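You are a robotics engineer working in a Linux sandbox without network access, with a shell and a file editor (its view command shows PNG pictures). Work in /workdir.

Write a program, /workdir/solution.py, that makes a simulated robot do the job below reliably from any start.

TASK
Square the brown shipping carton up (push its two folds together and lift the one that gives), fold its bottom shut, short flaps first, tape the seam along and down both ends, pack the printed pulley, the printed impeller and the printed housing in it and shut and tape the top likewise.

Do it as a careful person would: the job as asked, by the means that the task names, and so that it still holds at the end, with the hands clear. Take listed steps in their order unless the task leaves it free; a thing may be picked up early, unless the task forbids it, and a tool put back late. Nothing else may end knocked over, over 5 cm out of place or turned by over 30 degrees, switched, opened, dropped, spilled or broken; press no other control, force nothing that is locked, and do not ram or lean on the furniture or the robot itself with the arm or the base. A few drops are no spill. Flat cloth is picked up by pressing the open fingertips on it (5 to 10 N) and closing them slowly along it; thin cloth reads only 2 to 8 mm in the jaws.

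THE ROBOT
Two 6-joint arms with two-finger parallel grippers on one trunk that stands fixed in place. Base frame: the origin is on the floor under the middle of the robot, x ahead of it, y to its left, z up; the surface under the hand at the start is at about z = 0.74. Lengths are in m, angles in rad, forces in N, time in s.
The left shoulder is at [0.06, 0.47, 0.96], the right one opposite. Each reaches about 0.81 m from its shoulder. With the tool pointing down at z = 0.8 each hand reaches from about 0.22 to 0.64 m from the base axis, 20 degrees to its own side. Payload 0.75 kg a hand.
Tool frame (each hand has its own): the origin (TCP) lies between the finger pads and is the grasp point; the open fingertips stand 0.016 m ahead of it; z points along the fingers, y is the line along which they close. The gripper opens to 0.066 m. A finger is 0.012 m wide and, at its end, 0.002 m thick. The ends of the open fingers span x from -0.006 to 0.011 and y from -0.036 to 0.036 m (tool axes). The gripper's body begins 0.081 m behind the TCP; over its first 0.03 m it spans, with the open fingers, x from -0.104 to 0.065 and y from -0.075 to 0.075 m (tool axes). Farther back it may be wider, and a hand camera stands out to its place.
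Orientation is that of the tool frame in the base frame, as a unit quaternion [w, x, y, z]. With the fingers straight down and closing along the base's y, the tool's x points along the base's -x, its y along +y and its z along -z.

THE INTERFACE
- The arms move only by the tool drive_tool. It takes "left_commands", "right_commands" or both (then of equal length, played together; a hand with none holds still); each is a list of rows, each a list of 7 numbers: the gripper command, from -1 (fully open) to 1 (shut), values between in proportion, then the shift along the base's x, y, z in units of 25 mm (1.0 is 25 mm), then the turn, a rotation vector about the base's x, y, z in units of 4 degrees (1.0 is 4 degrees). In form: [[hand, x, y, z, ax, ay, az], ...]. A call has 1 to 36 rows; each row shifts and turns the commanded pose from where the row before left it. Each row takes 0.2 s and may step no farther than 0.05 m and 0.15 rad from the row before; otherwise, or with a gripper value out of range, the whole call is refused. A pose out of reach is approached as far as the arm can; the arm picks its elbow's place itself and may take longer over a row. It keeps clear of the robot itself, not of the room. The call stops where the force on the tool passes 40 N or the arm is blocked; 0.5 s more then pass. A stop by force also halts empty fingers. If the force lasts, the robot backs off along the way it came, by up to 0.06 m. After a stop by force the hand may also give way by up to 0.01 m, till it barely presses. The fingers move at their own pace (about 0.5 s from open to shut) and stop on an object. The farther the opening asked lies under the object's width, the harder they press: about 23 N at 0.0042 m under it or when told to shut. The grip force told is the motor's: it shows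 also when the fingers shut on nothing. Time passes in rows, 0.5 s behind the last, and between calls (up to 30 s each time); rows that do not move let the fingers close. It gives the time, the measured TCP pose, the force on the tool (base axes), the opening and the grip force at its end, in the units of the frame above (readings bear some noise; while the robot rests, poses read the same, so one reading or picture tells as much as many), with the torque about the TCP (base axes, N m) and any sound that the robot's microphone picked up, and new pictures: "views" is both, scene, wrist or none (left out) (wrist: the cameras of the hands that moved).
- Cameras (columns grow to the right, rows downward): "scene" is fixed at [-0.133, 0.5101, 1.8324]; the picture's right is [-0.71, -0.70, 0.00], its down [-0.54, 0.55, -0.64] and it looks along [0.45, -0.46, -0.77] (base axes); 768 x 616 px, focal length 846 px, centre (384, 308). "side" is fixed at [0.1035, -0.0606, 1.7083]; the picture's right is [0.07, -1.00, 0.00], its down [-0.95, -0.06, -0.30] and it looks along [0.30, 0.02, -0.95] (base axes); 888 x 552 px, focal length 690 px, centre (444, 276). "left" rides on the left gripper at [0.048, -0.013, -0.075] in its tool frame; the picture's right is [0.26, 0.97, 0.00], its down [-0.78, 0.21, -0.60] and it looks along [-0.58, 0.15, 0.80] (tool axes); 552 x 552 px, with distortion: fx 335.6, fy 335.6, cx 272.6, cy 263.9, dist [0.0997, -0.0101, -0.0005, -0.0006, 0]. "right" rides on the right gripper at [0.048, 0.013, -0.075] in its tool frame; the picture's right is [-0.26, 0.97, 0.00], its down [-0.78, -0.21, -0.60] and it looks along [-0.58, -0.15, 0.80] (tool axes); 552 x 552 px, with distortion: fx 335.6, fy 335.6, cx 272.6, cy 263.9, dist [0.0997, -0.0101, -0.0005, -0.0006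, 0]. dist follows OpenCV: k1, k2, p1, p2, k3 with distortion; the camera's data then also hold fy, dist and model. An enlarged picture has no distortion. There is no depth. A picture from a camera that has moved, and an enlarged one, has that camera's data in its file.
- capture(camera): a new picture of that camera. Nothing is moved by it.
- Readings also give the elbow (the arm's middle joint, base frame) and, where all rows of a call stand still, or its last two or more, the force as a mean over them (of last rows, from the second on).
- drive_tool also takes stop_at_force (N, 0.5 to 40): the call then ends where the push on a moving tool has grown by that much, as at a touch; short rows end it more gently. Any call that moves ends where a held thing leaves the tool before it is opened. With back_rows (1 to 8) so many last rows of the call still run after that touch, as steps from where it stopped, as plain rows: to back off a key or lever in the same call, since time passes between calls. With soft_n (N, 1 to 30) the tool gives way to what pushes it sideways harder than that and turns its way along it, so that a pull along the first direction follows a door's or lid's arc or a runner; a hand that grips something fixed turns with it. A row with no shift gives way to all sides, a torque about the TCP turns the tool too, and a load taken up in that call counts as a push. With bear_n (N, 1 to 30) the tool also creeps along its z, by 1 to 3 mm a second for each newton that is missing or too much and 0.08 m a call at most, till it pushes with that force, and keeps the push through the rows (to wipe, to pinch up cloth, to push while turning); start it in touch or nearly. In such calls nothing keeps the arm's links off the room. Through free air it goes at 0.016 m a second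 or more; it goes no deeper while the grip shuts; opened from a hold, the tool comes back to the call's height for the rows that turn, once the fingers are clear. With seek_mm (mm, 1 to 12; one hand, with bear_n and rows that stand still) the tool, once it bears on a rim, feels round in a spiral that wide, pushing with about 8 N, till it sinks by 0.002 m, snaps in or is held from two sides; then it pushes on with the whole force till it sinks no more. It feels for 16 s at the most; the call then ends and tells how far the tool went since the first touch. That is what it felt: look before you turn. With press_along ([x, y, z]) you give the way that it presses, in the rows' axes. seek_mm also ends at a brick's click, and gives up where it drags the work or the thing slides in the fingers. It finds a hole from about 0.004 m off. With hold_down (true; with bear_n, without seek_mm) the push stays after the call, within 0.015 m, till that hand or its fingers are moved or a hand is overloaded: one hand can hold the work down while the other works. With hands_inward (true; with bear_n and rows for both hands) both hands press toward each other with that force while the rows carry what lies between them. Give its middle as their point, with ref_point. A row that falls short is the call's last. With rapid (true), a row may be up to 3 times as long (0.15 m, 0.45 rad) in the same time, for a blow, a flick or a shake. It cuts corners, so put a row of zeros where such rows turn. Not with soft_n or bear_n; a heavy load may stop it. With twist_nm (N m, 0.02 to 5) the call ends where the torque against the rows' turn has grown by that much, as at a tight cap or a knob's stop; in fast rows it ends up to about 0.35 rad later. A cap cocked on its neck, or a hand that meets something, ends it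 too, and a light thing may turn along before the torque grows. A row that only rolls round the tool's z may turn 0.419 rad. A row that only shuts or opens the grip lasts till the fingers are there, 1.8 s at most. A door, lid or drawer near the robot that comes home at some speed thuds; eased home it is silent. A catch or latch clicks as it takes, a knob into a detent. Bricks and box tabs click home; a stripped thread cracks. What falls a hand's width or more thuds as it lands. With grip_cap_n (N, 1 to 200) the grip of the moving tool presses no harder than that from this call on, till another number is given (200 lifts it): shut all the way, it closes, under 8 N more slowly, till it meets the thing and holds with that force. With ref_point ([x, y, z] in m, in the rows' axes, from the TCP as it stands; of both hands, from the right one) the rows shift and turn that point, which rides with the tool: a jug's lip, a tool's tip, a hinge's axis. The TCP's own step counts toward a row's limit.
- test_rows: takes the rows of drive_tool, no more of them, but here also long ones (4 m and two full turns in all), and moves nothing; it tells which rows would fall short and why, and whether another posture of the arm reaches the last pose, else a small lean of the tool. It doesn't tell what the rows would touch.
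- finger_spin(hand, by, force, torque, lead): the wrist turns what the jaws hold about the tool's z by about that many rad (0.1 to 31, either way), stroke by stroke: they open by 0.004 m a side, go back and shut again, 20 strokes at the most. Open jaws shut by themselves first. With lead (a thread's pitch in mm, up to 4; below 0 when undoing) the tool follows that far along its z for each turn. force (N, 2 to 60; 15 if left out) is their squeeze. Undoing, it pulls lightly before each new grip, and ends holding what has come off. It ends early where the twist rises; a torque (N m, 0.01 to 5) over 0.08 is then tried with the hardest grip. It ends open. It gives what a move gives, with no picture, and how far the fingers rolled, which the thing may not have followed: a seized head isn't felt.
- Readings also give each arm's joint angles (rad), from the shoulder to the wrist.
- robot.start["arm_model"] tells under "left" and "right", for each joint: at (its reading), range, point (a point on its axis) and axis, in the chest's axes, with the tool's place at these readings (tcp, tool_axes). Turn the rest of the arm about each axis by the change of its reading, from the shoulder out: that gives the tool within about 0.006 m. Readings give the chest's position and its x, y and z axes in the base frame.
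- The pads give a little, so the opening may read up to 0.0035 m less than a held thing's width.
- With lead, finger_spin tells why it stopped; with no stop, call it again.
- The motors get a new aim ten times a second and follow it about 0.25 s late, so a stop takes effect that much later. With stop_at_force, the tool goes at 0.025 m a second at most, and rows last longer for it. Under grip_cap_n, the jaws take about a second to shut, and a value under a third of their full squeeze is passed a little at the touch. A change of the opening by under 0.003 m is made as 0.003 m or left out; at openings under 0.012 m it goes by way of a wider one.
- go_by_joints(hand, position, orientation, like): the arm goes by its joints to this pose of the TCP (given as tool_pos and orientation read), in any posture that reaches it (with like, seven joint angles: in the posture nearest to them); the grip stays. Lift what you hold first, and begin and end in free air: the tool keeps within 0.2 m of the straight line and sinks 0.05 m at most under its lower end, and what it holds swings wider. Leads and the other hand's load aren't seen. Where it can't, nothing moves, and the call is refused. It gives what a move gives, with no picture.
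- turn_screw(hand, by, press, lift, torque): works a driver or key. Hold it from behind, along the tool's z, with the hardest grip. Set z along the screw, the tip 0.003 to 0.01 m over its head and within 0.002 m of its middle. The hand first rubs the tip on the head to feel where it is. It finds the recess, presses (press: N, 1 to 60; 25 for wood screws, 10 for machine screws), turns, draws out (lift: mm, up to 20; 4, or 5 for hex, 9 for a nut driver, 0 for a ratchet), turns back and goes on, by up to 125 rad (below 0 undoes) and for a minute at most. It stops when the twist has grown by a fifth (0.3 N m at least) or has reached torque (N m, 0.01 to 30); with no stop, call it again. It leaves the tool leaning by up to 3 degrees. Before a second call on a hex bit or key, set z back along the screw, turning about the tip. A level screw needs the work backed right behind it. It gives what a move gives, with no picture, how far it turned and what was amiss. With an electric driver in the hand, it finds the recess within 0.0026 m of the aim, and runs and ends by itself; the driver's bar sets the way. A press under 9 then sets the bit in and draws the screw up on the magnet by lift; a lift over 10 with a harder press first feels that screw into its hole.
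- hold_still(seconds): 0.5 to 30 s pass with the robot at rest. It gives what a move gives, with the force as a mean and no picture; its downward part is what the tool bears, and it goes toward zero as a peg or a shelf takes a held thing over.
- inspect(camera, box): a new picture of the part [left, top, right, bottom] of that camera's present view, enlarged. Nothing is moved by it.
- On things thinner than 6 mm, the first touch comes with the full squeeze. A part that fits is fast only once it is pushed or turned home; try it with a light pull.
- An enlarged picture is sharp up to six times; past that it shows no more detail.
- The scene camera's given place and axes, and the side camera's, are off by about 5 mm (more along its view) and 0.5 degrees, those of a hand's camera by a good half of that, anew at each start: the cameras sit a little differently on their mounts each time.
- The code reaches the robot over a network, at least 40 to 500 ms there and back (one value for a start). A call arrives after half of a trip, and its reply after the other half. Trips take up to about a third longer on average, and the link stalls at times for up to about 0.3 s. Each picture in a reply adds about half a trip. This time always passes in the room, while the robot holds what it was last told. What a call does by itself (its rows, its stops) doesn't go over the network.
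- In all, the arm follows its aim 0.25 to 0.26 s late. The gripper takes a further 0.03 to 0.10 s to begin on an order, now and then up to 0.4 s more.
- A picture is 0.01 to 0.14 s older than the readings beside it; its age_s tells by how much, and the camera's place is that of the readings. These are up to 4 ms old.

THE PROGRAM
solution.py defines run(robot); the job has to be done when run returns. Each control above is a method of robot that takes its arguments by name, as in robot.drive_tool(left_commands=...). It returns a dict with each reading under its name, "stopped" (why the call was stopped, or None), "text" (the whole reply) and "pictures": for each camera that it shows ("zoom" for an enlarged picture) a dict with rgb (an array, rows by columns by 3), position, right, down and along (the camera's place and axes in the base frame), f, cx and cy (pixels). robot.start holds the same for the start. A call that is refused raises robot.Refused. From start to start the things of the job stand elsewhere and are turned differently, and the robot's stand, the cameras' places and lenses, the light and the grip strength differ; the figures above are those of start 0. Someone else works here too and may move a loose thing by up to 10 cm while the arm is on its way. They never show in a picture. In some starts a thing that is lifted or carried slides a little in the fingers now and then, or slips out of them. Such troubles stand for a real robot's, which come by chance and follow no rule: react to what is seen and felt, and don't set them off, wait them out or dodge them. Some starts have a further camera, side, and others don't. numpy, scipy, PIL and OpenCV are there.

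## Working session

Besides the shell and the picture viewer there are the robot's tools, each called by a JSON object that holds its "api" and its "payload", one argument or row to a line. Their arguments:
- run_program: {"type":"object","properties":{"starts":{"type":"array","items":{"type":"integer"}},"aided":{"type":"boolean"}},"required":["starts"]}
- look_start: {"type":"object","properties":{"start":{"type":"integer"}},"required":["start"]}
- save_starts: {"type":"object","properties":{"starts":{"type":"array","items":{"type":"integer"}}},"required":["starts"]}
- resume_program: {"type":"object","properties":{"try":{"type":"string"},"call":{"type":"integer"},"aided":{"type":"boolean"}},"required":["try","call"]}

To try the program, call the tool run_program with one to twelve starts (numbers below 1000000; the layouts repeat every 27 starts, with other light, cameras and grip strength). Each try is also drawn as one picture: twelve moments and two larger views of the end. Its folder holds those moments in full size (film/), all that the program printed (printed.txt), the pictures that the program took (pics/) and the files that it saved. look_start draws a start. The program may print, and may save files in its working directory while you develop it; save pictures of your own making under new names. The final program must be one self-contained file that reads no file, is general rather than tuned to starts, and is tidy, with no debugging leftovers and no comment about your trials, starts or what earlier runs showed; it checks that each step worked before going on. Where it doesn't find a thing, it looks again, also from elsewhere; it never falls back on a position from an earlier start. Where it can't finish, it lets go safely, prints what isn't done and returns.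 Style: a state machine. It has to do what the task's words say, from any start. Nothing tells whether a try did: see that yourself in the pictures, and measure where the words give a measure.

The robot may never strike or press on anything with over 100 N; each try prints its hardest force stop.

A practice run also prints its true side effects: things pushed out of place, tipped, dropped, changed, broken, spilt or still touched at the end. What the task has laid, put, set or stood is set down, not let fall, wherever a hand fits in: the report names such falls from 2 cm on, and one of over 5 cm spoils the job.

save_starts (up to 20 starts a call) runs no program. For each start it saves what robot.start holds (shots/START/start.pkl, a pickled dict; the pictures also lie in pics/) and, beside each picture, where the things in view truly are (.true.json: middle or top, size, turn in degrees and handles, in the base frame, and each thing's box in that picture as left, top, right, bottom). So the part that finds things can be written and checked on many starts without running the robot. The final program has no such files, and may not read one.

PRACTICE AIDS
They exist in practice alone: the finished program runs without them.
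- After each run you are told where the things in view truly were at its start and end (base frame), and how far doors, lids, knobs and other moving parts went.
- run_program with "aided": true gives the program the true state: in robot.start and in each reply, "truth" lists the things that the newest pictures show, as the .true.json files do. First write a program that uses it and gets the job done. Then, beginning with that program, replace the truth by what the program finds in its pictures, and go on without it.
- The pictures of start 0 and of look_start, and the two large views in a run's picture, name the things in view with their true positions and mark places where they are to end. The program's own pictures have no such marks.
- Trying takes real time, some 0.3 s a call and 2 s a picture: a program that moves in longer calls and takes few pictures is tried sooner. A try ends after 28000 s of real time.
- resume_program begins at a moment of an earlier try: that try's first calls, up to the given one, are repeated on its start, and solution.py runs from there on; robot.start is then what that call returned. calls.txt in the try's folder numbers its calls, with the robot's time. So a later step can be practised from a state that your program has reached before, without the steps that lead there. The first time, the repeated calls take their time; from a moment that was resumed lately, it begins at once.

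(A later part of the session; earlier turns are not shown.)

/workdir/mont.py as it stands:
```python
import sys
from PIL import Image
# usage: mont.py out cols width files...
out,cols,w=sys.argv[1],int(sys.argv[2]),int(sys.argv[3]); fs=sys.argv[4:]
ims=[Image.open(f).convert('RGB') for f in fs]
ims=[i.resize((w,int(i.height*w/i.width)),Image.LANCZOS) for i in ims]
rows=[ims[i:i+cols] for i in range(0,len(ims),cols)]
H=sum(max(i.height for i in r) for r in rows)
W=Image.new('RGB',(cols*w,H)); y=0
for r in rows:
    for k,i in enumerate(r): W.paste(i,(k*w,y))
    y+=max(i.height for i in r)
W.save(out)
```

```bash
cd /workdir && cat src/30_cams.py src/40_carton.py; ls src
```

```text
# ----------------------------------------------------------------- cameras


class View:
    """One picture with its camera's lens and true pose."""

    def __init__(self, name, picture, arms):
        self.name, self.rgb = name, np.ascontiguousarray(picture["rgb"])
        self.focal = vec(picture["f"], picture.get("fy") or picture["f"])
        self.centre = vec(picture["cx"], picture["cy"]) - 0.5
        self.dist = np.zeros(5) if picture.get("dist") is None else np.asarray(picture["dist"], float)
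        R = np.column_stack([picture[key] for key in ("right", "down", "along")])
        self.pose = self.told = Pose(picture["position"], Rotation.from_matrix(R).as_matrix())
        self.joints = {hand: arms.told_joints(hand) for hand in HANDS}
        if name in HANDS:
            self.mount = arms.told_pose(name).inverse() @ self.told

    def correct(self, zero, errors):
        """Puts the camera where it truly is, given the joints' zero errors and the mounts' errors."""
        error = errors.get(self.name, np.zeros(6))
        base = self.told
        if self.name in HANDS:
            base = forward(self.name, self.joints[self.name] + zero[self.name]) @ self.mount
        self.pose = base @ Pose(error[:3], turn(error[3:]))

    def bend(self, x, y):
        k1, k2, p1, p2, k3 = self.dist
        r = np.minimum(x * x + y * y, 3.0)
        gain = 1 + r * (k1 + r * (k2 + r * k3))
        return x * gain + 2 * p1 * x * y + p2 * (r + 2 * x * x), y * gain + p1 * (r + 2 * y * y) + 2 * p2 * x * y

    def pixel(self, points):
        """Where points show; those behind the camera land far outside."""
        d = (np.asarray(points, float) - self.pose.p) @ self.pose.R
        depth = np.maximum(d[..., 2], 1e-3)
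        px = np.stack(self.bend(d[..., 0] / depth, d[..., 1] / depth), -1) * self.focal + self.centre
        return np.where(d[..., 2:] > 0.01, np.clip(px, -1e4, 1e4), -1e4)

    def ray(self, pixels):
        seen = (np.asarray(pixels, float) - self.centre) / self.focal
        n = seen.copy()
        for _ in range(8 if self.dist.any() else 0):
            n += seen - np.stack(self.bend(n[..., 0], n[..., 1]), -1)
        return np.concatenate([n, np.ones(n.shape[:-1] + (1,))], -1) @ self.pose.R.T

    def at_height(self, pixels, z):
        d = self.ray(pixels)
        return self.pose.p + d * (z - self.pose.p[2]) / np.minimum(d[..., 2:], -1e-3)

    def sample(self, image, points, blend=cv2.INTER_LINEAR):
        """The image's values at a grid of points; zero outside the picture."""
        px = self.pixel(points).astype(np.float32)
        return cv2.remap(image, px[..., 0], px[..., 1], blend)

    def green(self):
        r, g, b = cv2.split(cv2.GaussianBlur(self.rgb, (0, 0), 0.8).astype(np.float32))
        return (g > 1.1 * r + 3) & (g > 0.93 * b) & (g > 45)


class Map:
    """A grid over the table, rows along x and columns along y."""

    def __init__(self, cell, xs=(0.12, 0.84), ys=(-0.8, 0.7)):
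        self.cell, self.corner = cell, vec(xs[0], ys[0])
        self.xy = np.stack(np.meshgrid(np.arange(*xs, cell), np.arange(*ys, cell), indexing="ij"), -1)

    def at(self, z):
        return np.concatenate([self.xy, np.full(self.xy.shape[:2] + (1,), z)], -1)

    def index(self, point):
        i = np.round((np.asarray(point)[..., :2] - self.corner) / self.cell).astype(int)
        return np.clip(i[..., 0], 0, self.xy.shape[0] - 1), np.clip(i[..., 1], 0, self.xy.shape[1] - 1)


def box_kernel(n):
    return np.ones((n, n), np.uint8)


class Calibration:
    """Finds the joints' zero errors and the cameras' true mounts by matching the table's grain between pictures."""

    GRID = Map(0.00125)
    PATCH = 22

    def __init__(self, views):
        self.views = views
        self.names = sorted({view.name for view in views})
        spread = [[0.02, 0.01, 0.01, 0.05, 0.04, 0.05]] * 2
        spread += [[0.003] * 3 + [0.005] * 3 if name in HANDS else [0.006] * 3 + [0.009] * 3 for name in self.names]
        self.spread = np.concatenate(spread)
        self.values = np.zeros(len(self.spread))
        self.apply(self.values)

    def apply(self, values):
        parts = values.reshape(-1, 6)
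        self.zero, self.errors = dict(zip(HANDS, parts)), dict(zip(self.names, parts[2:]))
        for view in self.views:
            view.correct(self.zero, self.errors)

    def grain(self, view):
        """The table's grain as seen from straight above, and where it is seen."""
        points = self.GRID.at(TABLE)
        green = cv2.morphologyEx(view.green().astype(np.uint8), cv2.MORPH_CLOSE, box_kernel(5))
        seen = view.sample(cv2.erode(green, box_kernel(5)), points, cv2.INTER_NEAREST).astype(np.float32)
        seen *= np.linalg.norm(points - view.pose.p, axis=-1) * 0.45 < view.pose.p[2] - TABLE
        light = view.sample(np.log(cv2.GaussianBlur(view.rgb.sum(-1).astype(np.float32), (0, 0), 0.7) + 20), points)
        fine, coarse = (cv2.GaussianBlur(light * seen, (0, 0), s) / (cv2.GaussianBlur(seen, (0, 0), s) + 1e-3)
                        for s in (0.9, 3.5))
        return np.clip((fine - coarse) * seen, -0.1, 0.1), cv2.blur(seen, (2 * self.PATCH + 1,) * 2)

    def match(self, a, b, reach, stride):
        """Points of the map a and where their grain lies on the map b."""
        (grain_a, cover_a), (grain_b, cover_b) = a, b
        w, pairs = self.PATCH, []
        wide = cv2.copyMakeBorder(grain_b, reach, reach, reach, reach, cv2.BORDER_CONSTANT)
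        usable = (cover_a > 0.85) & (cover_b > (0.4 if reach > 20 else 0.8))
        for i, j in np.argwhere(usable[w:-w:stride, w:-w:stride]) * stride + w:
            score = cv2.matchTemplate(wide[i - w:i + w + 2 * reach + 1, j - w:j + w + 2 * reach + 1],
                                      grain_a[i - w:i + w + 1, j - w:j + w + 1], cv2.TM_CCORR)
            m, n = np.unravel_index(score.argmax(), score.shape)
            if not (0 < m < 2 * reach and 0 < n < 2 * reach):
                continue
            found = wide[i - w + m:i + w + m + 1, j - w + n:j + w + n + 1]
            if score[m, n] > 0.35 * norm(found) * norm(grain_a[i - w:i + w + 1, j - w:j + w + 1]):
                peak = [0.5 * (s[0] - s[2]) / (s[0] - 2 * s[1] + s[2] - 1e-12)
                        for s in (score[m - 1:m + 2, n], score[m, n - 1:n + 2])]
                pairs.append([self.GRID.xy[i, j], self.GRID.xy[i, j] + (vec(m, n) - reach + peak) * self.GRID.cell])
        if len(pairs) < 8:
            return None
        pairs = np.array(pairs)
        _, agree = cv2.estimateAffine2D(pairs[:, 0] * 1000, pairs[:, 1] * 1000, ransacReprojThreshold=4)
        pairs = pairs[agree[:, 0] > 0]
        if len(pairs) < 8 or agree.mean() < 0.25:
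            return None
        pairs = pairs[::math.ceil(len(pairs) / 24)]
        return np.concatenate([pairs, np.full((len(pairs), 2, 1), TABLE)], -1)

    def refine(self, reach, stride):
        """One round of matching and fitting. Gives the matched pictures of each camera and the error left."""
        maps = [self.grain(view) for view in self.views]
        ties = []
        for i, a in enumerate(self.views):
            for j, b in enumerate(self.views[:i]):
                pairs = self.match(maps[i], maps[j], reach, stride)
                if pairs is not None:
                    ties.append((i, a.pixel(pairs[:, 0]), j, b.pixel(pairs[:, 1])))
        if not ties:
            return {}, math.inf
        owner = np.concatenate([np.full(len(tie[1]), tie[k]) for k in (0, 2) for tie in ties])
        pixels = np.concatenate([tie[k] for k in (1, 3) for tie in ties])
        rays = {i: self.views[i].ray(pixels[owner == i]) @ self.views[i].pose.R for i in set(owner)}

        def misfit(values):
            self.apply(values)
            points = np.zeros((len(owner), 2))
            for i, ray in rays.items():
                camera = self.views[i].pose
                d = ray @ camera.R.T
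                points[owner == i] = camera.p[:2] + d[:, :2] * (TABLE - camera.p[2]) / d[:, 2:]
            first, second = np.split(points, 2)
            return np.concatenate([(first - second).ravel() / 0.001, values / self.spread])

        fit = least_squares(misfit, self.values, x_scale=self.spread, loss="soft_l1", max_nfev=15)
        self.values = fit.x
        self.apply(self.values)
        matched = {name: sum(self.views[i].name == name for i in rays) for name in self.names}
        return matched, float(np.median(np.abs(fit.fun[:-len(self.values)]))) * 0.001

    def run(self):
        for reach, stride in ((48, 24), (24, 24), (8, 22), (4, 22)):
            matched, error = self.refine(reach, stride)
        return all(matched.get(hand, 0) >= 4 for hand in HANDS) and error < 0.001


SURVEY = np.radians([[41, 24, 62, -2, 92, -92], [89, 10, 106, -68, 92, -74], [71, -7, 130, -97, 44, -64],
                     [41, 28, 63, 1, 86, 107], [-24, -27, 144, 74, 58, 94], [-44, -44, 155, 68, 78, 24]])
PARK = np.radians([0, -40, 120, 0, 85, 0])


# ------------------------------------------------------------------ carton

LONG, WIDE, FLAP, CARD = 0.22, 0.15, 0.075, 0.0035
WALLS = ("front", "left", "back", "right")
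SHORT_WALLS, LONG_WALLS = ("left", "right"), ("front", "back")
CREASE = {"front": 0.0513, "back": 0.0513, "left": 0.0475, "right": 0.0475}  # from a wall's middle to its flaps
TOP, BOTTOM = 1, -1


class Carton:
    """The carton's pose and shape. Its x runs to the left wall, y to the back wall and z to the top flaps.

    The angle between the front and the left wall is its square; a flap's angle is 0 in line with its wall and
    90 when shut. Both are in degrees.
    """

    def __init__(self, pose, square=90.0, flaps=None):
        self.pose, self.square = pose, square
        self.flaps = dict(flaps or {(wall, end): 0.0 for wall in WALLS for end in (TOP, BOTTOM)})

    def copy(self):
        return Carton(self.pose, self.square, self.flaps)

    def wall(self, name):
        """A wall's middle, its level direction and its outward normal in the carton's axes, and its length."""
        slant = vec(-math.cos(rad(self.square)), math.sin(rad(self.square)), 0)
        sign = 1 if name in ("front", "left") else -1
        if name in LONG_WALLS:
            middle, along, length = -sign * slant * WIDE / 2, sign * EX, LONG
        else:
            middle, along, length = sign * EX * LONG / 2, sign * slant, WIDE
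        out = vec(along[1], -along[0], 0)
        return middle + out * CARD / 2, along, out, length

    def hinge(self, name, end):
        """The middle of a flap's crease, its wall's outward normal and the way the unfolded flap points."""
        middle, _, out, _ = self.wall(name)
        return self.pose @ (middle + EZ * end * CREASE[name]), self.pose.R @ out, self.pose.R[:, 2] * end

    def panels(self):
        """The corners of the walls and flaps."""
        quads = {}
        for name in WALLS:
            middle, along, out, length = self.wall(name)
            side, rise = along * (length + CARD) / 2, EZ * CREASE[name]
            quads[name] = [middle - side - rise, middle + side - rise, middle + side + rise, middle - side + rise]
            for end in (TOP, BOTTOM):
                angle, root, side = rad(self.flaps[name, end]), middle + rise * end, along * (length / 2 - 0.003)
                reach = (EZ * end * math.cos(angle) - out * math.sin(angle)) * FLAP
                quads[name, end] = [root - side, root + side, root + side + reach, root - side + reach]
        return {key: self.pose @ np.array(quad) for key, quad in quads.items()}


10_geo.py
20_arms.py
30_cams.py
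40_carton.py
```

```bash
cd /workdir && cat dev/h.py dev/e10.py
```

```text
# ---- dev harness
import pickle,time,os,base64,zlib,traceback
np.set_printoptions(precision=4,suppress=True,linewidth=190)
TR={}; LOG=[]; RESUME=None
class Proxy:
    def __init__(s,robot,n=0): s._r=robot; s.n=n; s.start=robot.start; s.Refused=robot.Refused; s.arms=None
    def __getattr__(s,k):
        f=getattr(s._r,k)
        def g(**a):
            s.n+=1; r=f(**a)
            if r.get('truth'):
                for t in r['truth']: t['call']=s.n; TR[t['name'].replace('brown shipping ','')]=t
            if k=='drive_tool' and s.arms is not None:
                LOG.append(dict(n=s.n,opt={x:y for x,y in a.items() if 'commands' not in x},sent={h:(s.arms.sent[h].p,s.arms.sent[h].R) for h in HANDS},aim=dict(s.arms.aim),zero=dict(s.arms.zero),r={x:y for x,y in r.items() if x not in('pictures','truth')}))
            return r
        return g
def freeze(o):
    if isinstance(o,Proxy): return {'__cls__':'Proxy'}
    if isinstance(o,dict): return {k:freeze(v) for k,v in o.items() if k not in('pictures','truth')}
    if isinstance(o,(list,tuple)): return type(o)(freeze(v) for v in o)
    if type(o).__name__=='View': return None
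    if type(o).__name__ in globals() and hasattr(o,'__dict__'): return {'__cls__':type(o).__name__,**freeze(o.__dict__)}
    return o
def thaw(o,robot):
    if isinstance(o,dict):
        if o.get('__cls__')=='Proxy': return robot
        if '__cls__' in o:
            c=globals()[o['__cls__']]; x=c.__new__(c); x.__dict__.update({k:thaw(v,robot) for k,v in o.items() if k!='__cls__'}); return x
        return {k:thaw(v,robot) for k,v in o.items()}
    if isinstance(o,(list,tuple)): return type(o)(thaw(v,robot) for v in o)
    return o
def ck(J,name): pickle.dump((J.robot.n,name,freeze(J)),open('ck_%03d_%s.pkl'%(J.robot.n,name),'wb'))
def tr(J,tag='',cam='side',quiet=False):
    r=J.robot.capture(camera=cam); c=TR.get('carton')
    if not quiet: print(tag,'#%d'%J.robot.n,'| C',c and (c['centre'],c['yaw'],c['tilt']),' '.join(sorted(''.join(w[0] for w in k.split()[1:3])+'=%g'%v['now'] for k,v in TR.items() if 'now' in v and v['call']==J.robot.n and abs(v['now'])>.4 and 'back wall' not in k)))
    return r
def show(J,tag='',hands=HANDS):
    a=J.arms
    print(tag,'#%d t=%.0f'%(J.robot.n,a.reading['clock']),*['%s p%s miss%s F%s'%(h[0],np.round(a.pose(h).p,3),np.round(a.miss(h)*1e3).astype(int),np.round(a.reading[h+'_ft_force']).astype(int)) for h in hands],a.reading['stopped'] or '')
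class Bag: pass
def run_steps(robot,steps):
    robot=Proxy(robot); names=[s.__name__ for s in steps]; i=0
    if RESUME:
        robot.n,name,J=pickle.loads(zlib.decompress(base64.b64decode(RESUME))); J=thaw(J,robot); A=Arms(robot); A.__dict__.update(J.arms.__dict__); J.arms=A; i=names.index(name)+1
    else:
        J=Bag(); J.robot=robot; J.arms=Arms(robot)
    robot.arms=J.arms
    try:
        for s in steps[i:]:
            s(J); ck(J,s.__name__)
    except Exception: traceback.print_exc(file=__import__('sys').stdout)
    pickle.dump(LOG,open('log.pkl','wb'))
def calibrate(J):
    arms=J.arms; views=[]
    for k in range(6):
        arms.swing({'left':SURVEY[(k+3)%6],'right':SURVEY[k]},rest=1,views='wrist')
        views+=[View(h,arms.reading['pictures'][h],arms) for h in HANDS]
    arms.swing({h:PARK for h in HANDS})
    views+=[View(c,J.robot.capture(camera=c)['pictures'][c],arms) for c in('scene','side')]
    cal=Calibration(views); print('cal',cal.run(),np.degrees(cal.zero['left']).round(2),np.degrees(cal.zero['right']).round(2)); J.errors=cal.errors
    for h in HANDS: arms.set_zero(h,cal.zero[h])
def truth_carton(since,old=None):
    C=old.copy() if old else Carton(Pose(np.zeros(3),np.eye(3))); C.pose=Pose(np.zeros(3),np.eye(3)); pts={}
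    for k,t in TR.items():
        w=k.split()
        if w[0]!='carton' or t['call']<since or 'centre' not in t: continue
        if len(w)==1: pts['front']=t['centre']
        elif w[2]=='wall': pts[w[1]]=t['centre']; C.square=180-t['now'] if w[1]=='back' else t['now']
        else: key=(w[1],TOP if w[2]=='top' else BOTTOM); pts[key]=t['centre']; C.flaps[key]=t['now']
    Q=C.panels(); a=np.array([Q[k].mean(0) for k in pts]); b=np.array([pts[k] for k in pts])
    if len(a)<3 or np.linalg.svd(a-a.mean(0))[1][1]<.01: return None
    R=Rotation.align_vectors(b-b.mean(0),a-a.mean(0))[0].as_matrix(); C.pose=Pose(b.mean(0)-R@a.mean(0),R); C.res=np.abs(C.pose@a-b).max()
    return C
def cs(C):
    return 'C%s x%s z%s sq=%.0f bot(f,l,b,r)=%s top=%s'%(C.pose.p.round(3),C.pose.R[:,0].round(2),C.pose.R[:,2].round(2),C.square,[round(C.flaps[w,BOTTOM]) for w in WALLS],[round(C.flaps[w,TOP]) for w in WALLS])
def tr(J,tag='',cams=('side',),quiet=False):
    n=J.robot.n+1
    for cam in cams: J.robot.capture(camera=cam)
    C=truth_carton(n,getattr(J,'C',None))
    if C is None: J.robot.capture(camera='scene'); C=truth_carton(n,getattr(J,'C',None))
    if C: J.C=C
    if not quiet: print(tag,'#%d'%J.robot.n,cs(C)+(' RES %.3f'%C.res if C.res>.002 else '') if C else 'not seen')
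    return J.C
LOOKAT={h:Pose(vec(.34,.30*SIDE[h],1.03),axes(slanted(-SIDE[h]*EY,80),x=-EZ)) for h in HANDS}
def park(J,hands=HANDS):
    A=J.arms; A.swing({h:LOOKAT[h] for h in hands})
    for h in hands:
        if not A.anchored[h]: A.anchor(h,A.solve(h,LOOKAT[h]))
def look(J,tag,cams=('side','scene','left','right')):
    park(J); n=J.robot.n+1; V=[]
    for c in cams:
        v=View(c,J.robot.capture(camera=c)['pictures'][c],J.arms); v.correct(J.arms.zero,J.errors); V.append({k:(x.__dict__ if isinstance(x,Pose) else x) for k,x in v.__dict__.items()})
    C=truth_carton(n,getattr(J,'C',None)); assert C,'not seen'
    J.C=C; print(tag,'#%d'%J.robot.n,cs(C))
    pickle.dump((tag,V,freeze(C),dict(TR),freeze({h:J.arms.pose(h) for h in HANDS})),open('look_%03d.pkl'%J.robot.n,'wb'))
    return C
def ring(c,r,z): return np.array([[c[0]+r*math.cos(t),c[1]+r*math.sin(t),z] for t in np.linspace(0,2*math.pi,25)])
def gun_lines(G):
    L=[ring((.0355,.009),.054,z) for z in(.004,.053)]+[ring((.142,-.051),.012,z) for z in(.004,.053)]+[np.array([[.1295,-.0255,.004],[.1295,-.0255,.053]]),np.array([[-.153,-.0185,.029],[-.033,-.0185,.029]])]
    return [G@l for l in L]
def snap(J,cam,at=None,size=.12,lines=()):
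    v=View(cam,J.robot.capture(camera=cam)['pictures'][cam],J.arms) if cam in HANDS or cam not in J.__dict__.setdefault('fixed',{}) or J.fixed[cam] is None else J.fixed[cam]
    v.correct(J.arms.zero,J.errors)
    if cam not in HANDS: J.fixed[cam]=v
    im=v.rgb.copy(); px=v.pixel
    if at is not None:
        H,W=im.shape[:2]; c=v.pixel(at); r=size*v.focal[0]/norm(at-v.pose.p); b=np.clip([c[0]-r,c[1]-r,c[0]+r,c[1]+r],0,[W,H,W,H]).astype(int)
        z=View('zoom',J.robot.inspect(camera=cam,box=b.tolist())['pictures']['zoom'],J.arms); z.pose=(v.pose@v.told.inverse())@z.told; im=z.rgb.copy(); px=z.pixel
    for l in lines: cv2.polylines(im,[px(l).round().astype(np.int32)],False,(255,0,255),1,cv2.LINE_AA)
    cv2.imwrite('ov_%03d.png'%J.robot.n,im[...,::-1])
def flat(J):
    c=J.C.panels()['front'].mean(0); return vec(*c[:2],TABLE),unit(J.C.pose.R[:,0]*vec(1,1,0))
def tipat(R,p,corner=vec(0,0,0)): return Pose(p-R@(corner+EZ*TIP),R)
NONE={h:np.zeros(3) for h in HANDS}
def grasps(hand,p,yaw=None):
    out=[]
    for dip in(90,80,70,60,50):
        for t in(np.radians(np.arange(0,360,15)) if yaw is None else(yaw,yaw+math.pi)):
            for sg in(1,-1):
                if dip<80 and sg<0: continue
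                R=axes(slanted(heading(t),dip),y=sg*np.cross(EZ,heading(t))); P=Pose(p,R)
                if dip<80 and R[2,0]>0: R=axes(slanted(heading(t),dip),y=-sg*np.cross(EZ,heading(t))); P=Pose(p,R)
                q=inverse(hand,P,.1)
                if q is not None and inverse(hand,P+EZ*.08,.05) is not None: out.append(((90-dip)*.03+abs(q[5])*.3+abs(q[3])*.3,P))
    return [P for _,P in sorted(out,key=lambda x:x[0])]
def clear(J):
    A=J.arms; look(J,'start')
    for name,to in(('printed pulley',vec(.31,.42,0)),('printed housing',vec(.33,.52,0))):
        p=vec(*TR[name]['centre'][:2],TABLE+.022); P=grasps('left',p,rad(TR[name]['yaw']) if 'housing' in name else None)[0]
        A.swing({'left':P+EZ*.08}); A.move({'left':P+EZ*.035}); A.settle(['left']); A.move({'left':P},step=.015); show(J,'at',['left'])
        A.set_grip({'left':SHUT}); print('gap',A.gap('left')); A.shift({'left':EZ*.1}); Q=Pose(to+EZ*p[2],axes(slanted(EX,deg(math.asin(-P.R[2,2]))),y=P.R[:,1]*0+EY))
        A.swing({'left':Q+EZ*.1}); A.move({'left':Q+EZ*.002},step=.025); A.set_grip({'left':OPEN}); A.shift({'left':EZ*.1})
def drag(J):
    A=J.arms; c,a=flat(J)
    R=axes(slanted(vec(.5,1,0),75),y=vec(1,-.5,0))
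    p=c-a*.07+EZ*.009
    A.swing({'right':tipat(R,p+EZ*.04)}); A.move({'right':tipat(R,p)},step=.01); A.press({'right':-EZ*10})
    A.move({'right':tipat(R,vec(.385,-.035,p[2]))},step=.015); A.press(NONE)
    A.shift({'right':vec(0,0,.06)},step=.02); pass
def stage1(J):
    A=J.arms; look(J,'flat'); c,a=flat(J)
    def tips(th,d=0,z=0):
        lean=min(th,82); lift=rad(th-lean); B=c-a*.11+EZ*z
        return B+a*(.22*math.cos(lift)+.0035+d)+EZ*(.0013+.22*math.sin(lift)), B-a*(.153*math.cos(rad(lean))+d)+EZ*(.0018+.153*math.sin(rad(lean)))
    def at(th,d=0,z=0):
        l,r=tips(th,d,z)
        RL=axes(slanted(-a,np.interp(th,[82,100],[47,20])),x=-EX); RR=axes(slanted(a,np.interp(th,[15,85,135],[53,40,25])),x=-EZ)
        return {'left':tipat(RL,l),'right':tipat(RR,r,vec(-.006,0,0))}
    def go(t0,t1,f,step=4):
        ts=np.linspace(t0,t1,math.ceil(abs(t1-t0)/step)+1)[1:]; l,r=tips(t1); u=unit(l-r)
        A.follow({h:[at(t)[h] for t in ts] for h in HANDS},push={'left':-u*f if t1>82 else -a*f-EZ*4,'right':u*f})
    A.grip.update(left=SHUT,right=OPEN)
    A.swing(at(2,.01,.08)); A.move(at(2,.01,.012),step=.025); A.settle(HANDS)
    A.move(at(2,.01),step=.004); A.move(at(2),step=.004,push={'left':-EZ*3,'right':-EZ*3}); A.press({'left':-a*16-EZ*4,'right':a*16-EZ*6}); show(J,'16N')
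    go(2,14,16,2); show(J,'14')
    go(14,30,9); go(30,80,6); show(J,'80'); assert tr(J).square>60
    for t0,t1,f in((80,96,7),(96,112,7),(112,135,8),(135,110,4),(110,84,1)):
        go(t0,t1,f); show(J,str(t1)); tr(J)
    A.press(NONE); A.move(at(82,.03,.03),step=.015); assert look(J,'free').square>70
def stand(J):
    A=J.arms; C=J.C; a=unit(C.pose.R[:,0]*vec(1,1,0)); m=C.pose.p+EZ*.005
    def at(F,d,dip=0): return {h:F@tipat(axes(slanted(-SIDE[h]*EY,dip),x=-EZ),SIDE[h]*EY*(.1135+d)) for h in HANDS}
    F=Pose(m,np.column_stack([np.cross(a,EZ),a,EZ]))
    A.swing(at(F+EZ*.1,.03,10)); A.move(at(F,.02,10)); A.move(at(F,0,10),step=.008); A.press({h:-SIDE[h]*a*9 for h in HANDS}); show(J,'clamped'); tr(J)
    G=Pose(vec(.385,0,TABLE+.175),np.eye(3)); H=Pose(G.p,turn(EY*math.pi/2))
    A.move(at(F+EZ*.05,0,5),step=.02); A.move(at(G,0),step=.02,push={h:-SIDE[h]*EY*9 for h in HANDS}); A.move(at(H,0),twist=.1); show(J,'rolled'); tr(J)
    H=Pose(vec(.385,0,TABLE+.1265),H.R); A.move(at(H,0),step=.012); show(J,'down'); A.press(NONE); A.move(at(H,.03),step=.015); A.move(at(H+EZ*.12,.05)); assert look(J,'stands').pose.R[2,2]<-.9
def flapdirs(o,ph): return EZ*math.cos(rad(ph))-o*math.sin(rad(ph)), o*math.cos(rad(ph))+EZ*math.sin(rad(ph))
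def short(J):
    A=J.arms; C=J.C; A.grip.update(left=OPEN,right=OPEN); H=dict(zip(HANDS,ends(C,SHORT_WALLS,BOTTOM,lambda h:-h[0][1])))
    def at(h,ph,gap=0,r=None):
        r=r or np.interp(ph,[50,90,150],[.062,.05,.046]); p,o,u=H[h]; o=unit(o*vec(1,1,0)); d,n=flapdirs(o,ph)
        R=axes(slanted(-o,np.interp(ph,[0,60,120,155],[55,69,69,80])),x=-np.cross(o,EZ)*SIDE[h]); s=np.sign(-R[:,1]@o)
        return tipat(R,p+d*r+n*(CARD/2+gap),vec(0,s*.034,0)),-n*.33/r*np.interp(ph,[0,50],[.5,1])
    def go(a,b,k=1,gap=0):
        ts=np.linspace(a,b,math.ceil(abs(b-a)/5)+1)
        A.follow({h:[at(h,t,gap)[0] for t in ts] for h in HANDS},pushes={h:[at(h,t)[1]*k for t in ts] for h in HANDS}); show(J,str(b)); tr(J)
        assert J.C.pose.R[2,2]<-.95 and J.C.square>65 and not A.reading['stopped']
    for h in HANDS: A.contact[h]=at(h,90)[0].inverse()@(H[h][0]-unit(H[h][1])*.05)
    A.swing({h:at(h,0,.05)[0]+EZ*.03 for h in HANDS}); A.move({h:at(h,0,.012)[0] for h in HANDS}); A.settle(HANDS); A.move({h:at(h,0)[0] for h in HANDS},step=.006)
    for a,b in((0,45),(45,100),(100,153)): go(a,b)
    go(148,75,0)
    for h in HANDS: A.contact[h]=EZ*TIP
    A.shift({h:EZ*.1+H[h][1]*.04 for h in HANDS}); look(J,'free')
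def ends(C,walls,end,key): return sorted((C.hinge(w,end) for w in walls),key=key)
def yaw(J):
    A=J.arms; C=J.C; p,o,u=ends(C,LONG_WALLS,BOTTOM,lambda h:-h[0][0])[0]; al=np.cross(EZ,o)
    P=Pose(p+EZ*.06-al*.03,axes(slanted(al,60),x=-EZ)); A.grip['right']=opening(.04)
    A.swing({'right':P+EZ*.07}); A.move({'right':P},step=.02); A.set_grip({'right':SHUT}); print('gap',A.gap('right'))
    ang=-math.pi/2-math.atan2(o[1],o[0]); d=(vec(.385,-.03,0)-C.pose.p)*vec(1,1,0)
    A.follow({'right':[P.about(C.pose.p,EZ*ang*t)+d*t for t in np.linspace(0,1,20)]}); show(J,'turned',['right'])
    A.set_grip({'right':opening(.04)}); A.shift({'right':EZ*.06}); look(J,'yawed')
def long(J):
    A=J.arms; C=J.C; A.grip.update(left=opening(.036),right=SHUT); H=dict(zip(HANDS,ends(C,LONG_WALLS,BOTTOM,lambda h:-h[0][1])))
    def at(h,ph,gap=0):
        p,o,u=H[h]; o=unit(o*vec(1,1,0)); al=SIDE[h]*np.cross(o,EZ)
        if h=='right': ph=np.interp(ph,[0,30,70],[0,30,90])
        d,n=flapdirs(o,ph); r=.058
        if h=='right': R=axes(slanted(-o,22),x=-EZ); k=vec(-.006*np.sign(R[:,0]@n),0,0)
        else:
            R=Pose(p,axes(slanted(-o,50),x=-al)).toward(Pose(p,axes(slanted(al,55),x=-EZ)),np.interp(ph,[10,80],[0,1])).R
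            k=vec(np.interp(ph,[10,40],[0,.006]),.019*np.sign(R[:,1]@o),0)
        return tipat(R,p-al*(np.interp(ph,[10,40],[.024,.03]) if h=='left' else .008)+d*r+n*(CARD/2+gap),k),-n*.4/r
    def go(a,b):
        ts=np.linspace(a,b,math.ceil(abs(b-a)/5)+1)
        A.follow({h:[at(h,t)[0] for t in ts] for h in HANDS},pushes={h:[at(h,t)[1] for t in ts] for h in HANDS}); show(J,str(b)); tr(J)
        assert J.C.pose.R[2,2]<-.95 and J.C.square>65 and not A.reading['stopped']
    A.swing({h:at(h,0,.05)[0]+EZ*.03 for h in HANDS}); A.move({h:at(h,0,.012)[0] for h in HANDS}); A.settle(HANDS); A.move({h:at(h,0)[0] for h in HANDS},step=.006)
    for a,b in((0,35),(35,70),(70,90)): go(a,b)
    A.press({'left':-EZ*16,'right':EZ*0}); A.shift({'right':vec(0,-.08,.06)}); show(J,'right off'); tr(J)
ROLLER=vec(.142,-.051,.028); TEETH=vec(.1295,-.0255,.028)
def gs(J):
    g=TR.get('blue tape gun'); return g and ('gun',g['call'],[g[k] for k in g if k in('centre','yaw','tilt')],(J.arms.pose('right')@J.hold.inverse()@vec(0,0,.029)).round(3))
def take(J):
    A=J.arms; A.grip['right']=OPEN; A.swing({'right':Pose(vec(.38,-.46,.98),axes(-EZ,y=EY))}); g=dict(centre=[.424,-.485],yaw=8)
    J.home=Pose(vec(*g['centre'][:2],TABLE),turn(EZ*rad(g['yaw']))); J.hold=Pose(vec(-.05,-.0185,.025),axes(-EZ,y=EY)); P=J.home@J.hold
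    A.grip['right']=opening(.05); A.swing({'right':P+EZ*.1}); A.move({'right':P+EZ*.04}); A.settle(['right']); A.move({'right':P},step=.015); show(J,'at',['right'])
    A.set_grip({'right':SHUT},views='wrist'); print('gap',A.gap('right')); A.shift({'right':EZ*.12},step=.02,rest=3,views='wrist'); show(J,'lifted',['right']); print(A.reading['right_moment'],gs(J),A.gap('right'))
def gun_at(J,p,al,fwd=EX):
    u=-EZ*math.cos(rad(al))-fwd*math.sin(rad(al)); v=fwd*math.cos(rad(al))-EZ*math.sin(rad(al)); R=np.column_stack([u,v,np.cross(u,v)])
    return Pose(p-R@ROLLER,R)@J.hold
def ready(J):
    A=J.arms; C=J.C; J.fwd=f=unit(C.pose.R[:,0]*vec(1,1,0)*np.sign(C.pose.R[0,0])); J.top=T=C.pose.p+EZ*(.0513+CARD/2)
    A.load['right']=(3.0,J.hold.inverse()@vec(.02,-.005,.025)); A.contact['right']=J.hold.inverse()@ROLLER
    A.swing({'right':gun_at(J,vec(.47,-.28,.92),-15)}); A.move({'right':gun_at(J,T+f*.15+EZ*.01-EY*.12,-15,f)})
    A.move({'right':gun_at(J,T+f*.145-EZ*.05,-15,f)}); A.settle(['right']); show(J,'ready'); J.robot.capture(camera='right'); J.robot.capture(camera='scene'); tr(J); print(A.reading['right_moment'],gs(J),A.gap('right'))
def run(robot): run_steps(robot,[calibrate,clear,drag,stage1,stand,short,yaw,long,take,ready])
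```

```bash
cd /workdir && cat dev/e13.py dev/e14.py dev/e15.py dev/mk.sh dev/p.sh dev/lib.py; cat shots/15/pics/000_side.true.json | head -c 3500; du -sh runs; df -h . | tail -1
```

```text
import re
def heard(J): return re.findall('heard: (.*)',J.arms.reading['text'])
END=.1135; RR=.012
def gun(J): return J.arms.pose('right')@J.hold.inverse()
def rep(J,tag,cam='side',size=.14):
    A=J.arms; G=gun(J); r=G@ROLLER; d=r-J.top; f=J.fwd
    snap(J,cam,r+EZ*.03,size,gun_lines(G)); g=TR.get('blue tape gun'); C=truth_carton(J.robot.n,J.C); J.C=C or J.C
    print(tag,'#%d'%J.robot.n,'roller',(vec(d@f,d@np.cross(EZ,f),d[2])*1e3).round().astype(int),'al %.0f'%deg(math.atan2(-G.R[:,0]@f,-G.R[2,0])),'F',np.round(A.reading['right_ft_force']).astype(int),'gap',A.gap('right'),g and g['call']==J.robot.n and (g['yaw'],g['tilt']),C and (C.pose.p.round(3),[round(C.flaps[w,BOTTOM]) for w in LONG_WALLS]),A.reading['stopped'] or '',heard(J))
def set_hold(J,dip,p=vec(-.052,-.0185,.024)):
    A=J.arms; J.hold=Pose(p,axes(slanted(EX,dip),y=-EY)); A.load['right']=(3.5,J.hold.inverse()@vec(.02,-.005,.025)); A.contact['right']=J.hold.inverse()@ROLLER
def take(J):
    A=J.arms; C=J.C; J.fwd=unit(C.pose.R[:,0]*vec(1,1,0)*np.sign(C.pose.R[0,0])); J.top=C.pose.p+EZ*(.0513+CARD/2); g=dict(centre=[.424,-.485],yaw=8)
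    J.home=Pose(vec(*g['centre'][:2],TABLE),turn(EZ*rad(g['yaw']))); J.hold=Pose(vec(-.048,-.0185,.025),axes(-EZ,y=-EY)); P=J.home@J.hold
    A.grip['right']=opening(.05); A.swing({'right':Pose(vec(.38,-.46,.98),axes(-EZ,y=EY))}); print(np.degrees(inverse('right',P)).round())
    A.swing({'right':P+EZ*.1}); A.move({'right':P+EZ*.04}); A.settle(['right']); A.move({'right':P},step=.015); show(J,'at',['right'])
    A.set_grip({'right':SHUT}); print('gap',A.gap('right'))
    A.load['right']=(3.5,vec(.05,0,.05))
    A.follow({'right':[P+J.home.R@vec(.2*(1-math.cos(t)),0,.2*math.sin(t)) for t in np.radians([10,20,30,40,50])]+[P+J.home.R@vec(.06,0,.22)]},step=.02,rest=3); show(J,'lifted',['right']); print(A.reading['right_moment'],A.gap('right'))
    set_hold(J,42); rep(J,'lifted','scene',.2); rep(J,'lifted','side',.2)
def ready(J):
    A=J.arms; f=J.fwd
    A.swing({'right':Pose(vec(.40,-.42,1.04),axes(-EZ,x=-EY))}); A.swing({'right':gun_at(J,vec(.47,-.25,.93),-15)}); A.move({'right':gun_at(J,J.top+f*.15+EZ*.01-EY*.12,-15,f)}); rep(J,'near','scene',.2); rep(J,'near','side',.2)
def track(J,pts,step=.012,fix=.7):
    A=J.arms; f=J.fwd; l=np.cross(EZ,f)
    A.follow({'right':[gun_at(J,J.top+f*x+EZ*z+l*J.side,al,f) for x,z,al,fx,fz in pts]},pushes={'right':[f*fx+EZ*fz for x,z,al,fx,fz in pts]},step=step,twist=.08)
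    J.side-=fix*((gun(J)@ROLLER-J.top)@l); print('  ',pts[-1],'side %.3f'%J.side,((gun(J)@ROLLER-J.top)*1e3).round(),A.gap('right'),A.reading['right_moment'],heard(J))
def tape1(J):
    A=J.arms; f=J.fwd; J.side=0
    A.move({'right':gun_at(J,J.top+f*.15+EZ*.01,-17,f)}); track(J,[(.145,-.05,-17,0,0)],fix=0); A.settle(['right'])
    track(J,[(END+RR,-.05,-17,0,0),(END+RR,-.05,-17,-2.5,0)],.006)
    track(J,[(END+RR,-.005,-17,-2.5,2),(END+RR-.002,.022,-17,0,2),(END-.012,.024,-15,-2,0),(END-.016,RR,-13,-1,0),(END-.016,RR,-13,-1,-5)]); track(J,[(.06,RR,-10,-1.5,-8)]); rep(J,'on top','scene')
def hold2(J):
    A=J.arms; f=J.fwd; l=np.cross(EZ,f); L=A.goal('left'); A.press({'left':EZ*0}); R=axes(slanted(-l,45),x=-EZ); P=tipat(R,J.top+l*.062+EZ*.001,vec(.006,0,0))
    A.move({'left':L+vec(-.01,.02,.03)}); A.grip['left']=OPEN; A.move({'left':P+EZ*.025+l*.01}); A.move({'left':P},step=.012); A.press({'left':-EZ*14}); rep(J,'held','scene',.2)
def tape2(J):
    for x in(.02,-.03,-.09): track(J,[(x,RR,-5,-1.5,-8)])
    rep(J,'end','scene',.16)
def tape3(J):
    A=J.arms; W=-END-RR; al=-58
    track(J,[(-.095,RR,-10,-1,-3),(-.10,RR+.01,-10,0,0),(W-.02,RR+.01,-30,0,0),(W-.02,-.014,al,0,0)],fix=0); A.settle(['right'])
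    track(J,[(W,-.014,al,0,0),(W,-.014,al,2.5,-.5)],.006,0)
    for k in range(3):
        for z in(-.02,-.03,-.04,-.05)[::(-1)**k]+((-.014,) if k==1 else ()):
            track(J,[(W,z,al,5.5+k,(-1)**(k+1))],.008,0)
            if heard(J): break
        else: rep(J,'none','side',.1); continue
        break
    track(J,[(W,-.05,al,5,0)],.008,0); rep(J,'down','side',.1)
def cut(J):
    A=J.arms
    for al in(-53,-48,-43,-38,-33):
        G=gun_at(J,J.top-J.fwd*(END+RR)-EZ*.05+np.cross(EZ,J.fwd)*J.side,-39,J.fwd); T=G@J.hold.inverse()@TEETH
        A.move({'right':G.about(T,np.cross(J.fwd,EZ)*-rad(al+39))},twist=.05,push={'right':J.fwd*4-EZ*2})
        print(al,heard(J))
        if heard(J): break
def away(J):
    A=J.arms; A.press({'right':EZ*0}); A.shift({'right':-J.fwd*.03},step=.01); rep(J,'away','scene',.1)
def back(J):
    A=J.arms; A.press({'left':EZ*0}); A.shift({'left':vec(0,.03,.06)}); A.swing({'left':LOOKAT['left']})
    A.shift({'right':EZ*.09},step=.025); A.shift({'right':vec(.08,-.15,0)}); A.swing({'right':Pose(vec(.40,-.42,1.04),axes(-EZ,x=-EY))})
    P=J.home@Pose(J.hold.p,axes(-EZ,y=-EY)); arc=lambda t:P+J.home.R@vec(.2*(1-math.cos(t)),0,.2*math.sin(t))
    A.swing({'right':arc(rad(48))+EZ*.1}); A.move({'right':arc(rad(48))+EZ*.02},step=.02); rep(J,'over','scene',.16)
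    A.load['right']=(1.5,vec(0,0,0)); A.follow({'right':[arc(t) for t in np.radians([48,40,30,20,10,0])]},step=.015); show(J,'down',['right']); A.load['right']=(0,vec(0,0,0)); A.contact['right']=EZ*TIP
    A.set_grip({'right':opening(.05)}); A.shift({'right':EZ*.1}); A.swing({'right':Pose(vec(.38,-.40,.98),axes(-EZ,y=EY))}); snap(J,'side',J.home.p,.2,gun_lines(J.home)); snap(J,'right')
def peek(J):
    A=J.arms; A.grip.update(left=OPEN,right=OPEN)
    for h,p,t in(('right',vec(.20,-.14,.95),vec(.265,-.03,.88)),):
        for x in(-EZ,EZ):
            P=Pose(p,axes(t-p,x=x)); P=P.about(p,P.R[:,1]*rad(30))
            if inverse(h,P) is not None: break
        A.swing({h:P+EZ*.08}); A.move({h:P}); snap(J,h); A.shift({h:EZ*.08})
    look(J,'taped')
def run(robot): run_steps(robot,[tape2,tape3,cut,away,back,peek])
def flip(J):
    A=J.arms; C=J.C; a=unit(C.pose.R[:,1]*vec(1,1,0)*np.sign(C.pose.R[1,1])); m=C.pose.p-EZ*.015
    def at(F,d,dip=0):
        return {h:tipat(axes(slanted(-SIDE[h]*F.R[:,1],dip),x=F.R[:,2]),F.p+SIDE[h]*F.R[:,1]*(.0785+d)) for h in HANDS}
    F=Pose(m,np.column_stack([np.cross(a,EZ),a,EZ])); A.grip.update(left=OPEN,right=OPEN)
    A.swing(at(F+EZ*.1,.04,10)); A.move(at(F,.02,10)); A.move(at(F,0,10),step=.008); A.press({h:-SIDE[h]*a*9 for h in HANDS}); show(J,'clamped'); tr(J)
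    G=Pose(vec(.385,0,TABLE+.185),np.eye(3)); Gs=[Pose(G.p,turn(-EY*t)) for t in np.radians([45,90,135,180])]
    A.move(at(F+EZ*.05,0,3),step=.02); A.move(at(G,0,0),step=.02,push={h:-SIDE[h]*EY*9 for h in HANDS}); A.follow({h:[at(g,0,0)[h] for g in Gs] for h in HANDS},twist=.1); show(J,'rolled'); tr(J)
    H=Pose(vec(.385,.07,TABLE+.053+.015),Gs[-1].R); A.move(at(H+EZ*.03,0,10),step=.02); A.move(at(H,0,10),step=.008); show(J,'down'); A.press(NONE); A.move(at(H,.03,10),step=.015); A.move(at(H+EZ*.16,.06,20)); look(J,'stands')
def spread(J):
    A=J.arms; C=J.C; A.grip.update(left=OPEN,right=OPEN); H=dict(zip(HANDS,ends(C,LONG_WALLS,TOP,lambda h:-h[0][1])))
    def at(h,ph,gap=0):
        p,o,u=H[h]; o=unit(o*vec(1,1,0)); d,n=flapdirs(o,ph); r=.058
        R=axes(slanted(-o,np.interp(-ph,[0,90],[86,65])),x=-np.cross(o,EZ)*SIDE[h]); s=np.sign(-R[:,1]@o)
        return tipat(R,p+d*r-n*(CARD/2+gap),vec(0,s*.033,0)),n*.33/r*np.interp(-ph,[0,50],[.5,1])
    def go(a,b,k=1,gap=0):
        ts=np.linspace(a,b,math.ceil(abs(b-a)/5)+1)
        A.follow({h:[at(h,t,gap)[0] for t in ts] for h in HANDS},pushes={h:[at(h,t)[1]*k for t in ts] for h in HANDS}); show(J,str(b)); tr(J)
        assert J.C.pose.R[2,2]>.95 and not A.reading['stopped']
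    A.swing({h:at(h,0,.015)[0]+EZ*.06 for h in HANDS}); A.move({h:at(h,0,.015)[0] for h in HANDS}); A.settle(HANDS); A.move({h:at(h,0)[0] for h in HANDS},step=.006)
    for a,b in((0,-30),(-30,-60),(-60,-90)): go(a,b)
    go(-88,-40,0,.004); A.shift({h:EZ*.1 for h in HANDS}); look(J,'spread')
def peek2(J):
    A=J.arms; p,t=vec(.2,-.08,.90),vec(.27,.07,.78); P=Pose(p,axes(t-p,x=-EZ)); P=P.about(p,P.R[:,1]*rad(25)); A.swing({'right':P+EZ*.1}); A.move({'right':P}); snap(J,'right'); A.shift({'right':EZ*.1}); park(J)
def run(robot): run_steps(robot,[peek,flip,peek2,spread])
def far(J):
    A=J.arms; f=J.fwd; J.side=0; W=END+RR; al=-17
    A.move({'right':gun_at(J,J.top+f*.15+EZ*.01,al,f)}); track(J,[(.145,-.05,al,0,0)],fix=0); A.settle(['right'])
    track(J,[(W,-.05,al,0,0),(W,-.05,al,-3,0)],.006,0)
    for F in(3,4,5,6,7,8):
        track(J,[(W,-.05,al,-F,0),(W,-.04,al,-F,1)],.006,0)
        if heard(J): break
    rep(J,'wall','side',.1)
    for z in(-.03,-.02,-.01,0): track(J,[(W,z,al,-F,2)],.006,0)
    track(J,[(W,.0,al,-1,2),(W,.024,al,0,2),(END-.012,.024,-15,-2,0),(END-.016,RR,-13,-1,0),(END-.016,RR,-13,-1,-5)]); rep(J,'on top','scene')
    for x in(.085,.075,.065,.055): track(J,[(x,RR,-10,-1.5,-8)])
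def run(robot): run_steps(robot,[ready,far])
#!/bin/bash
# usage: dev/mk.sh [-r checkpoint.pkl] files...
cd /workdir; R=""
if [ "$1" = "-r" ]; then R=$2; shift 2; fi
cat "$@" > solution.py
if [ -n "$R" ]; then python - "$R" >> solution.py <<'P'
import sys,zlib,base64
print("\nRESUME=%r"%base64.b64encode(zlib.compress(open(sys.argv[1],'rb').read())).decode())
P
fi
python -m py_compile solution.py
#!/bin/bash
# print the newest run's output compactly
d=$(ls -d /workdir/runs/* | tail -1); [ -n "$3" ] && d=$(ls -d /workdir/runs/$3*); echo $d $(date +%H:%M) $(cd $d; ls ck_* 2>/dev/null)
sed 's/np.float64//g; s/ top=\[0, 0, 0, 0\]//; s/bot(f,l,b,r)=\[0, 0, 0, 0\]//; s/(f,l,b,r)//; s/  */ /g; s/\[ /[/g; s/ \]/]/g; s/0\././g' $d/printed.txt | sed -n "${1:-1},${2:-60}p"
import pickle,sys,glob,json,os
for f in sorted(glob.glob('/workdir/src/*.py')): exec(open(f).read())
from PIL import Image
np.set_printoptions(precision=3,suppress=True,linewidth=190)
{"time_s": 0.0, "things": [{"name": "brown shipping carton", "centre": [0.37, -0.095, 0.742], "size": [0.22, 0.101, 0.004], "yaw": -90.0, "tilt": 0, "foot_top_z": [0.74, 0.743]}, {"name": "printed pulley", "centre": [0.282, 0.121, 0.755], "size": [0.052, 0.052, 0.03], "yaw": -2.0, "tilt": 0, "foot_top_z": [0.74, 0.77], "box": [385, 411, 415, 444]}, {"name": "brown shipping carton inside", "top": [0.325, -0.095, 0.818], "size": [0.208, 0.138], "yaw": -90.0}, {"name": "printed impeller", "centre": [0.585, 0.117, 0.754], "size": [0.054, 0.054, 0.028], "yaw": 124.0, "tilt": 0, "foot_top_z": [0.74, 0.768], "box": [313, 271, 344, 302]}, {"name": "printed housing", "centre": [0.429, 0.256, 0.757], "size": [0.076, 0.044, 0.034], "yaw": -140.0, "tilt": 0, "foot_top_z": [0.74, 0.774], "box": [272, 372, 319, 411]}, {"name": "brown shipping carton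 left wall", "centre": [0.37, -0.06, 0.748], "moves": "turns", "axis": [-1.0, 0.0, 0.0], "pivot": [0.37, -0.135, 0.749], "now": 2.0, "shut_open": [90.0, 0.0], "box": [421, 300, 514, 381]}, {"name": "brown shipping carton left bottom flap", "centre": [0.285, -0.06, 0.748], "handles": [[0.255, -0.084, 0.749]], "moves": "turns", "axis": [0.0, -1.0, 0.03], "pivot": [0.323, -0.06, 0.748], "now": 0.0, "shut_open": [90.0, 0.0], "box": [443, 342, 534, 416]}, {"name": "brown shipping carton front bottom flap", "centre": [0.281, -0.095, 0.742], "handles": [[0.251, -0.059, 0.742]], "moves": "turns", "axis": [0.0, 1.0, 0.0], "pivot": [0.319, -0.095, 0.742], "now": 0.0, "shut_open": [90.0, 0.0], "box": [445, 344, 568, 419]}, {"name": "brown shipping carton back wall", "centre": [0.37, -0.245, 0.751], "moves": "turns", "axis": [-1.0, 0.0, 0.0], "pivot": [0.37, -0.355, 0.749], "now": 178.0, "shut_open": [90.0, 0.0], "box": [487, 259, 616, 344]}, {"name": "brown shipping carton back bottom flap", "centre": [0.281, -0.245, 0.751], "handles": [[0.251, -0.281, 0.751]], "moves": "turns", "axis": [0.0, -1.0, 0.0], "pivot": [0.319, -0.245, 0.751], "now": 0.0, "shut_open": [90.0, 0.0], "box": [517, 291, 637, 378]}, {"name": "brown shipping carton left top flap", "centre": [0.455, -0.06, 0.748], "handles": [[0.485, -0.06, 0.748]], "moves": "turns", "axis": [0.0, 1.0, -0.03], "pivot": [0.417, -0.06, 0.748], "now": 0.0, "shut_open": [90.0, 0.0], "box": [404, 268, 487, 325]}, {"name": "brown shipping carton front top flap", "centre": [0.459, -0.095, 0.742], "handles": [[0.489, -0.095, 0.742]], "moves": "turns", "axis": [0.0, -1.0, 0.0], "pivot": [0.421, -0.095, 0.742], "now": 0.0, "shut_open": [90.0, 0.0], "box": [403, 269, 488, 301]}, {"name": "brown shipping carton right wall", "centre": [0.37,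 -0.28, 0.744], "moves": "turns", "axis": [-1.0, 0.0, 0.0], "pivot": [0.37, -0.205, 0.743], "now": 2.0, "shut_open": [90.0, 0.0]}, {"name": "brown shipping carton back top flap", "centre": [0.459, -0.245, 0.751], "handles": [[0.489, -0.245, 0.751]], "moves": "turns", "axis": [0.0, 1.0, 0.0], "pivot": [0.421, -0.245, 0.751], "now": 0.0, "shut_open": [90.0, 0.0], "box": [478, 252, 534, 297]}, {"name": "brown shipping carton right bottom flap", "centre": [0.285, -0.28, 0.744], "handles": [[0.255, -0.256, 0.744]], "moves": "turns", "axis": [0.0, 1.0, -0.03], "pivot": [0.323, -0.28, 0.744], "now": -0.0, "shut_open": [90.0, 0.0]}, {"name": "brown shipping carton right top flap", "centre": [0.455, -0.28, 0.744], "handles": [[0.485, -0.28, 0.744]], "moves": "turns", "axis": [0.0, -1.0, 0.03], "pivot": [0.417, -0.28, 0.744], "now": -0.0, "shut_open":763M	runs
/dev/vda        252G  2.5G   79G   3% /
```

```bash
cd /workdir && ls runs | tail -20; ls runs/043_start15; ls runs/*/look_*.pkl | wc -l; python mont.py /tmp/m.png 2 1600 shots/15/pics/000_side.png shots/15/pics/000_scene.png shots/22/pics/000_side.png shots/22/pics/000_scene.png
```

```text
025_start15
026_start15
027_start15
028_start15
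029_start15
030_start15
031_start15
032_start15
033_start15
034_start15
035_start15
036_start15
037_start15
038_start15
039_start15
040_start15
041_start15
042_start15
043_start15
044_start15
calls.txt
ck_232_flip.pkl
ck_237_peek2.pkl
ck_257_spread.pkl
film
film.png
log.pkl
look_232.pkl
look_257.pkl
ov_235.png
pics
printed.txt
solution.py
22
```

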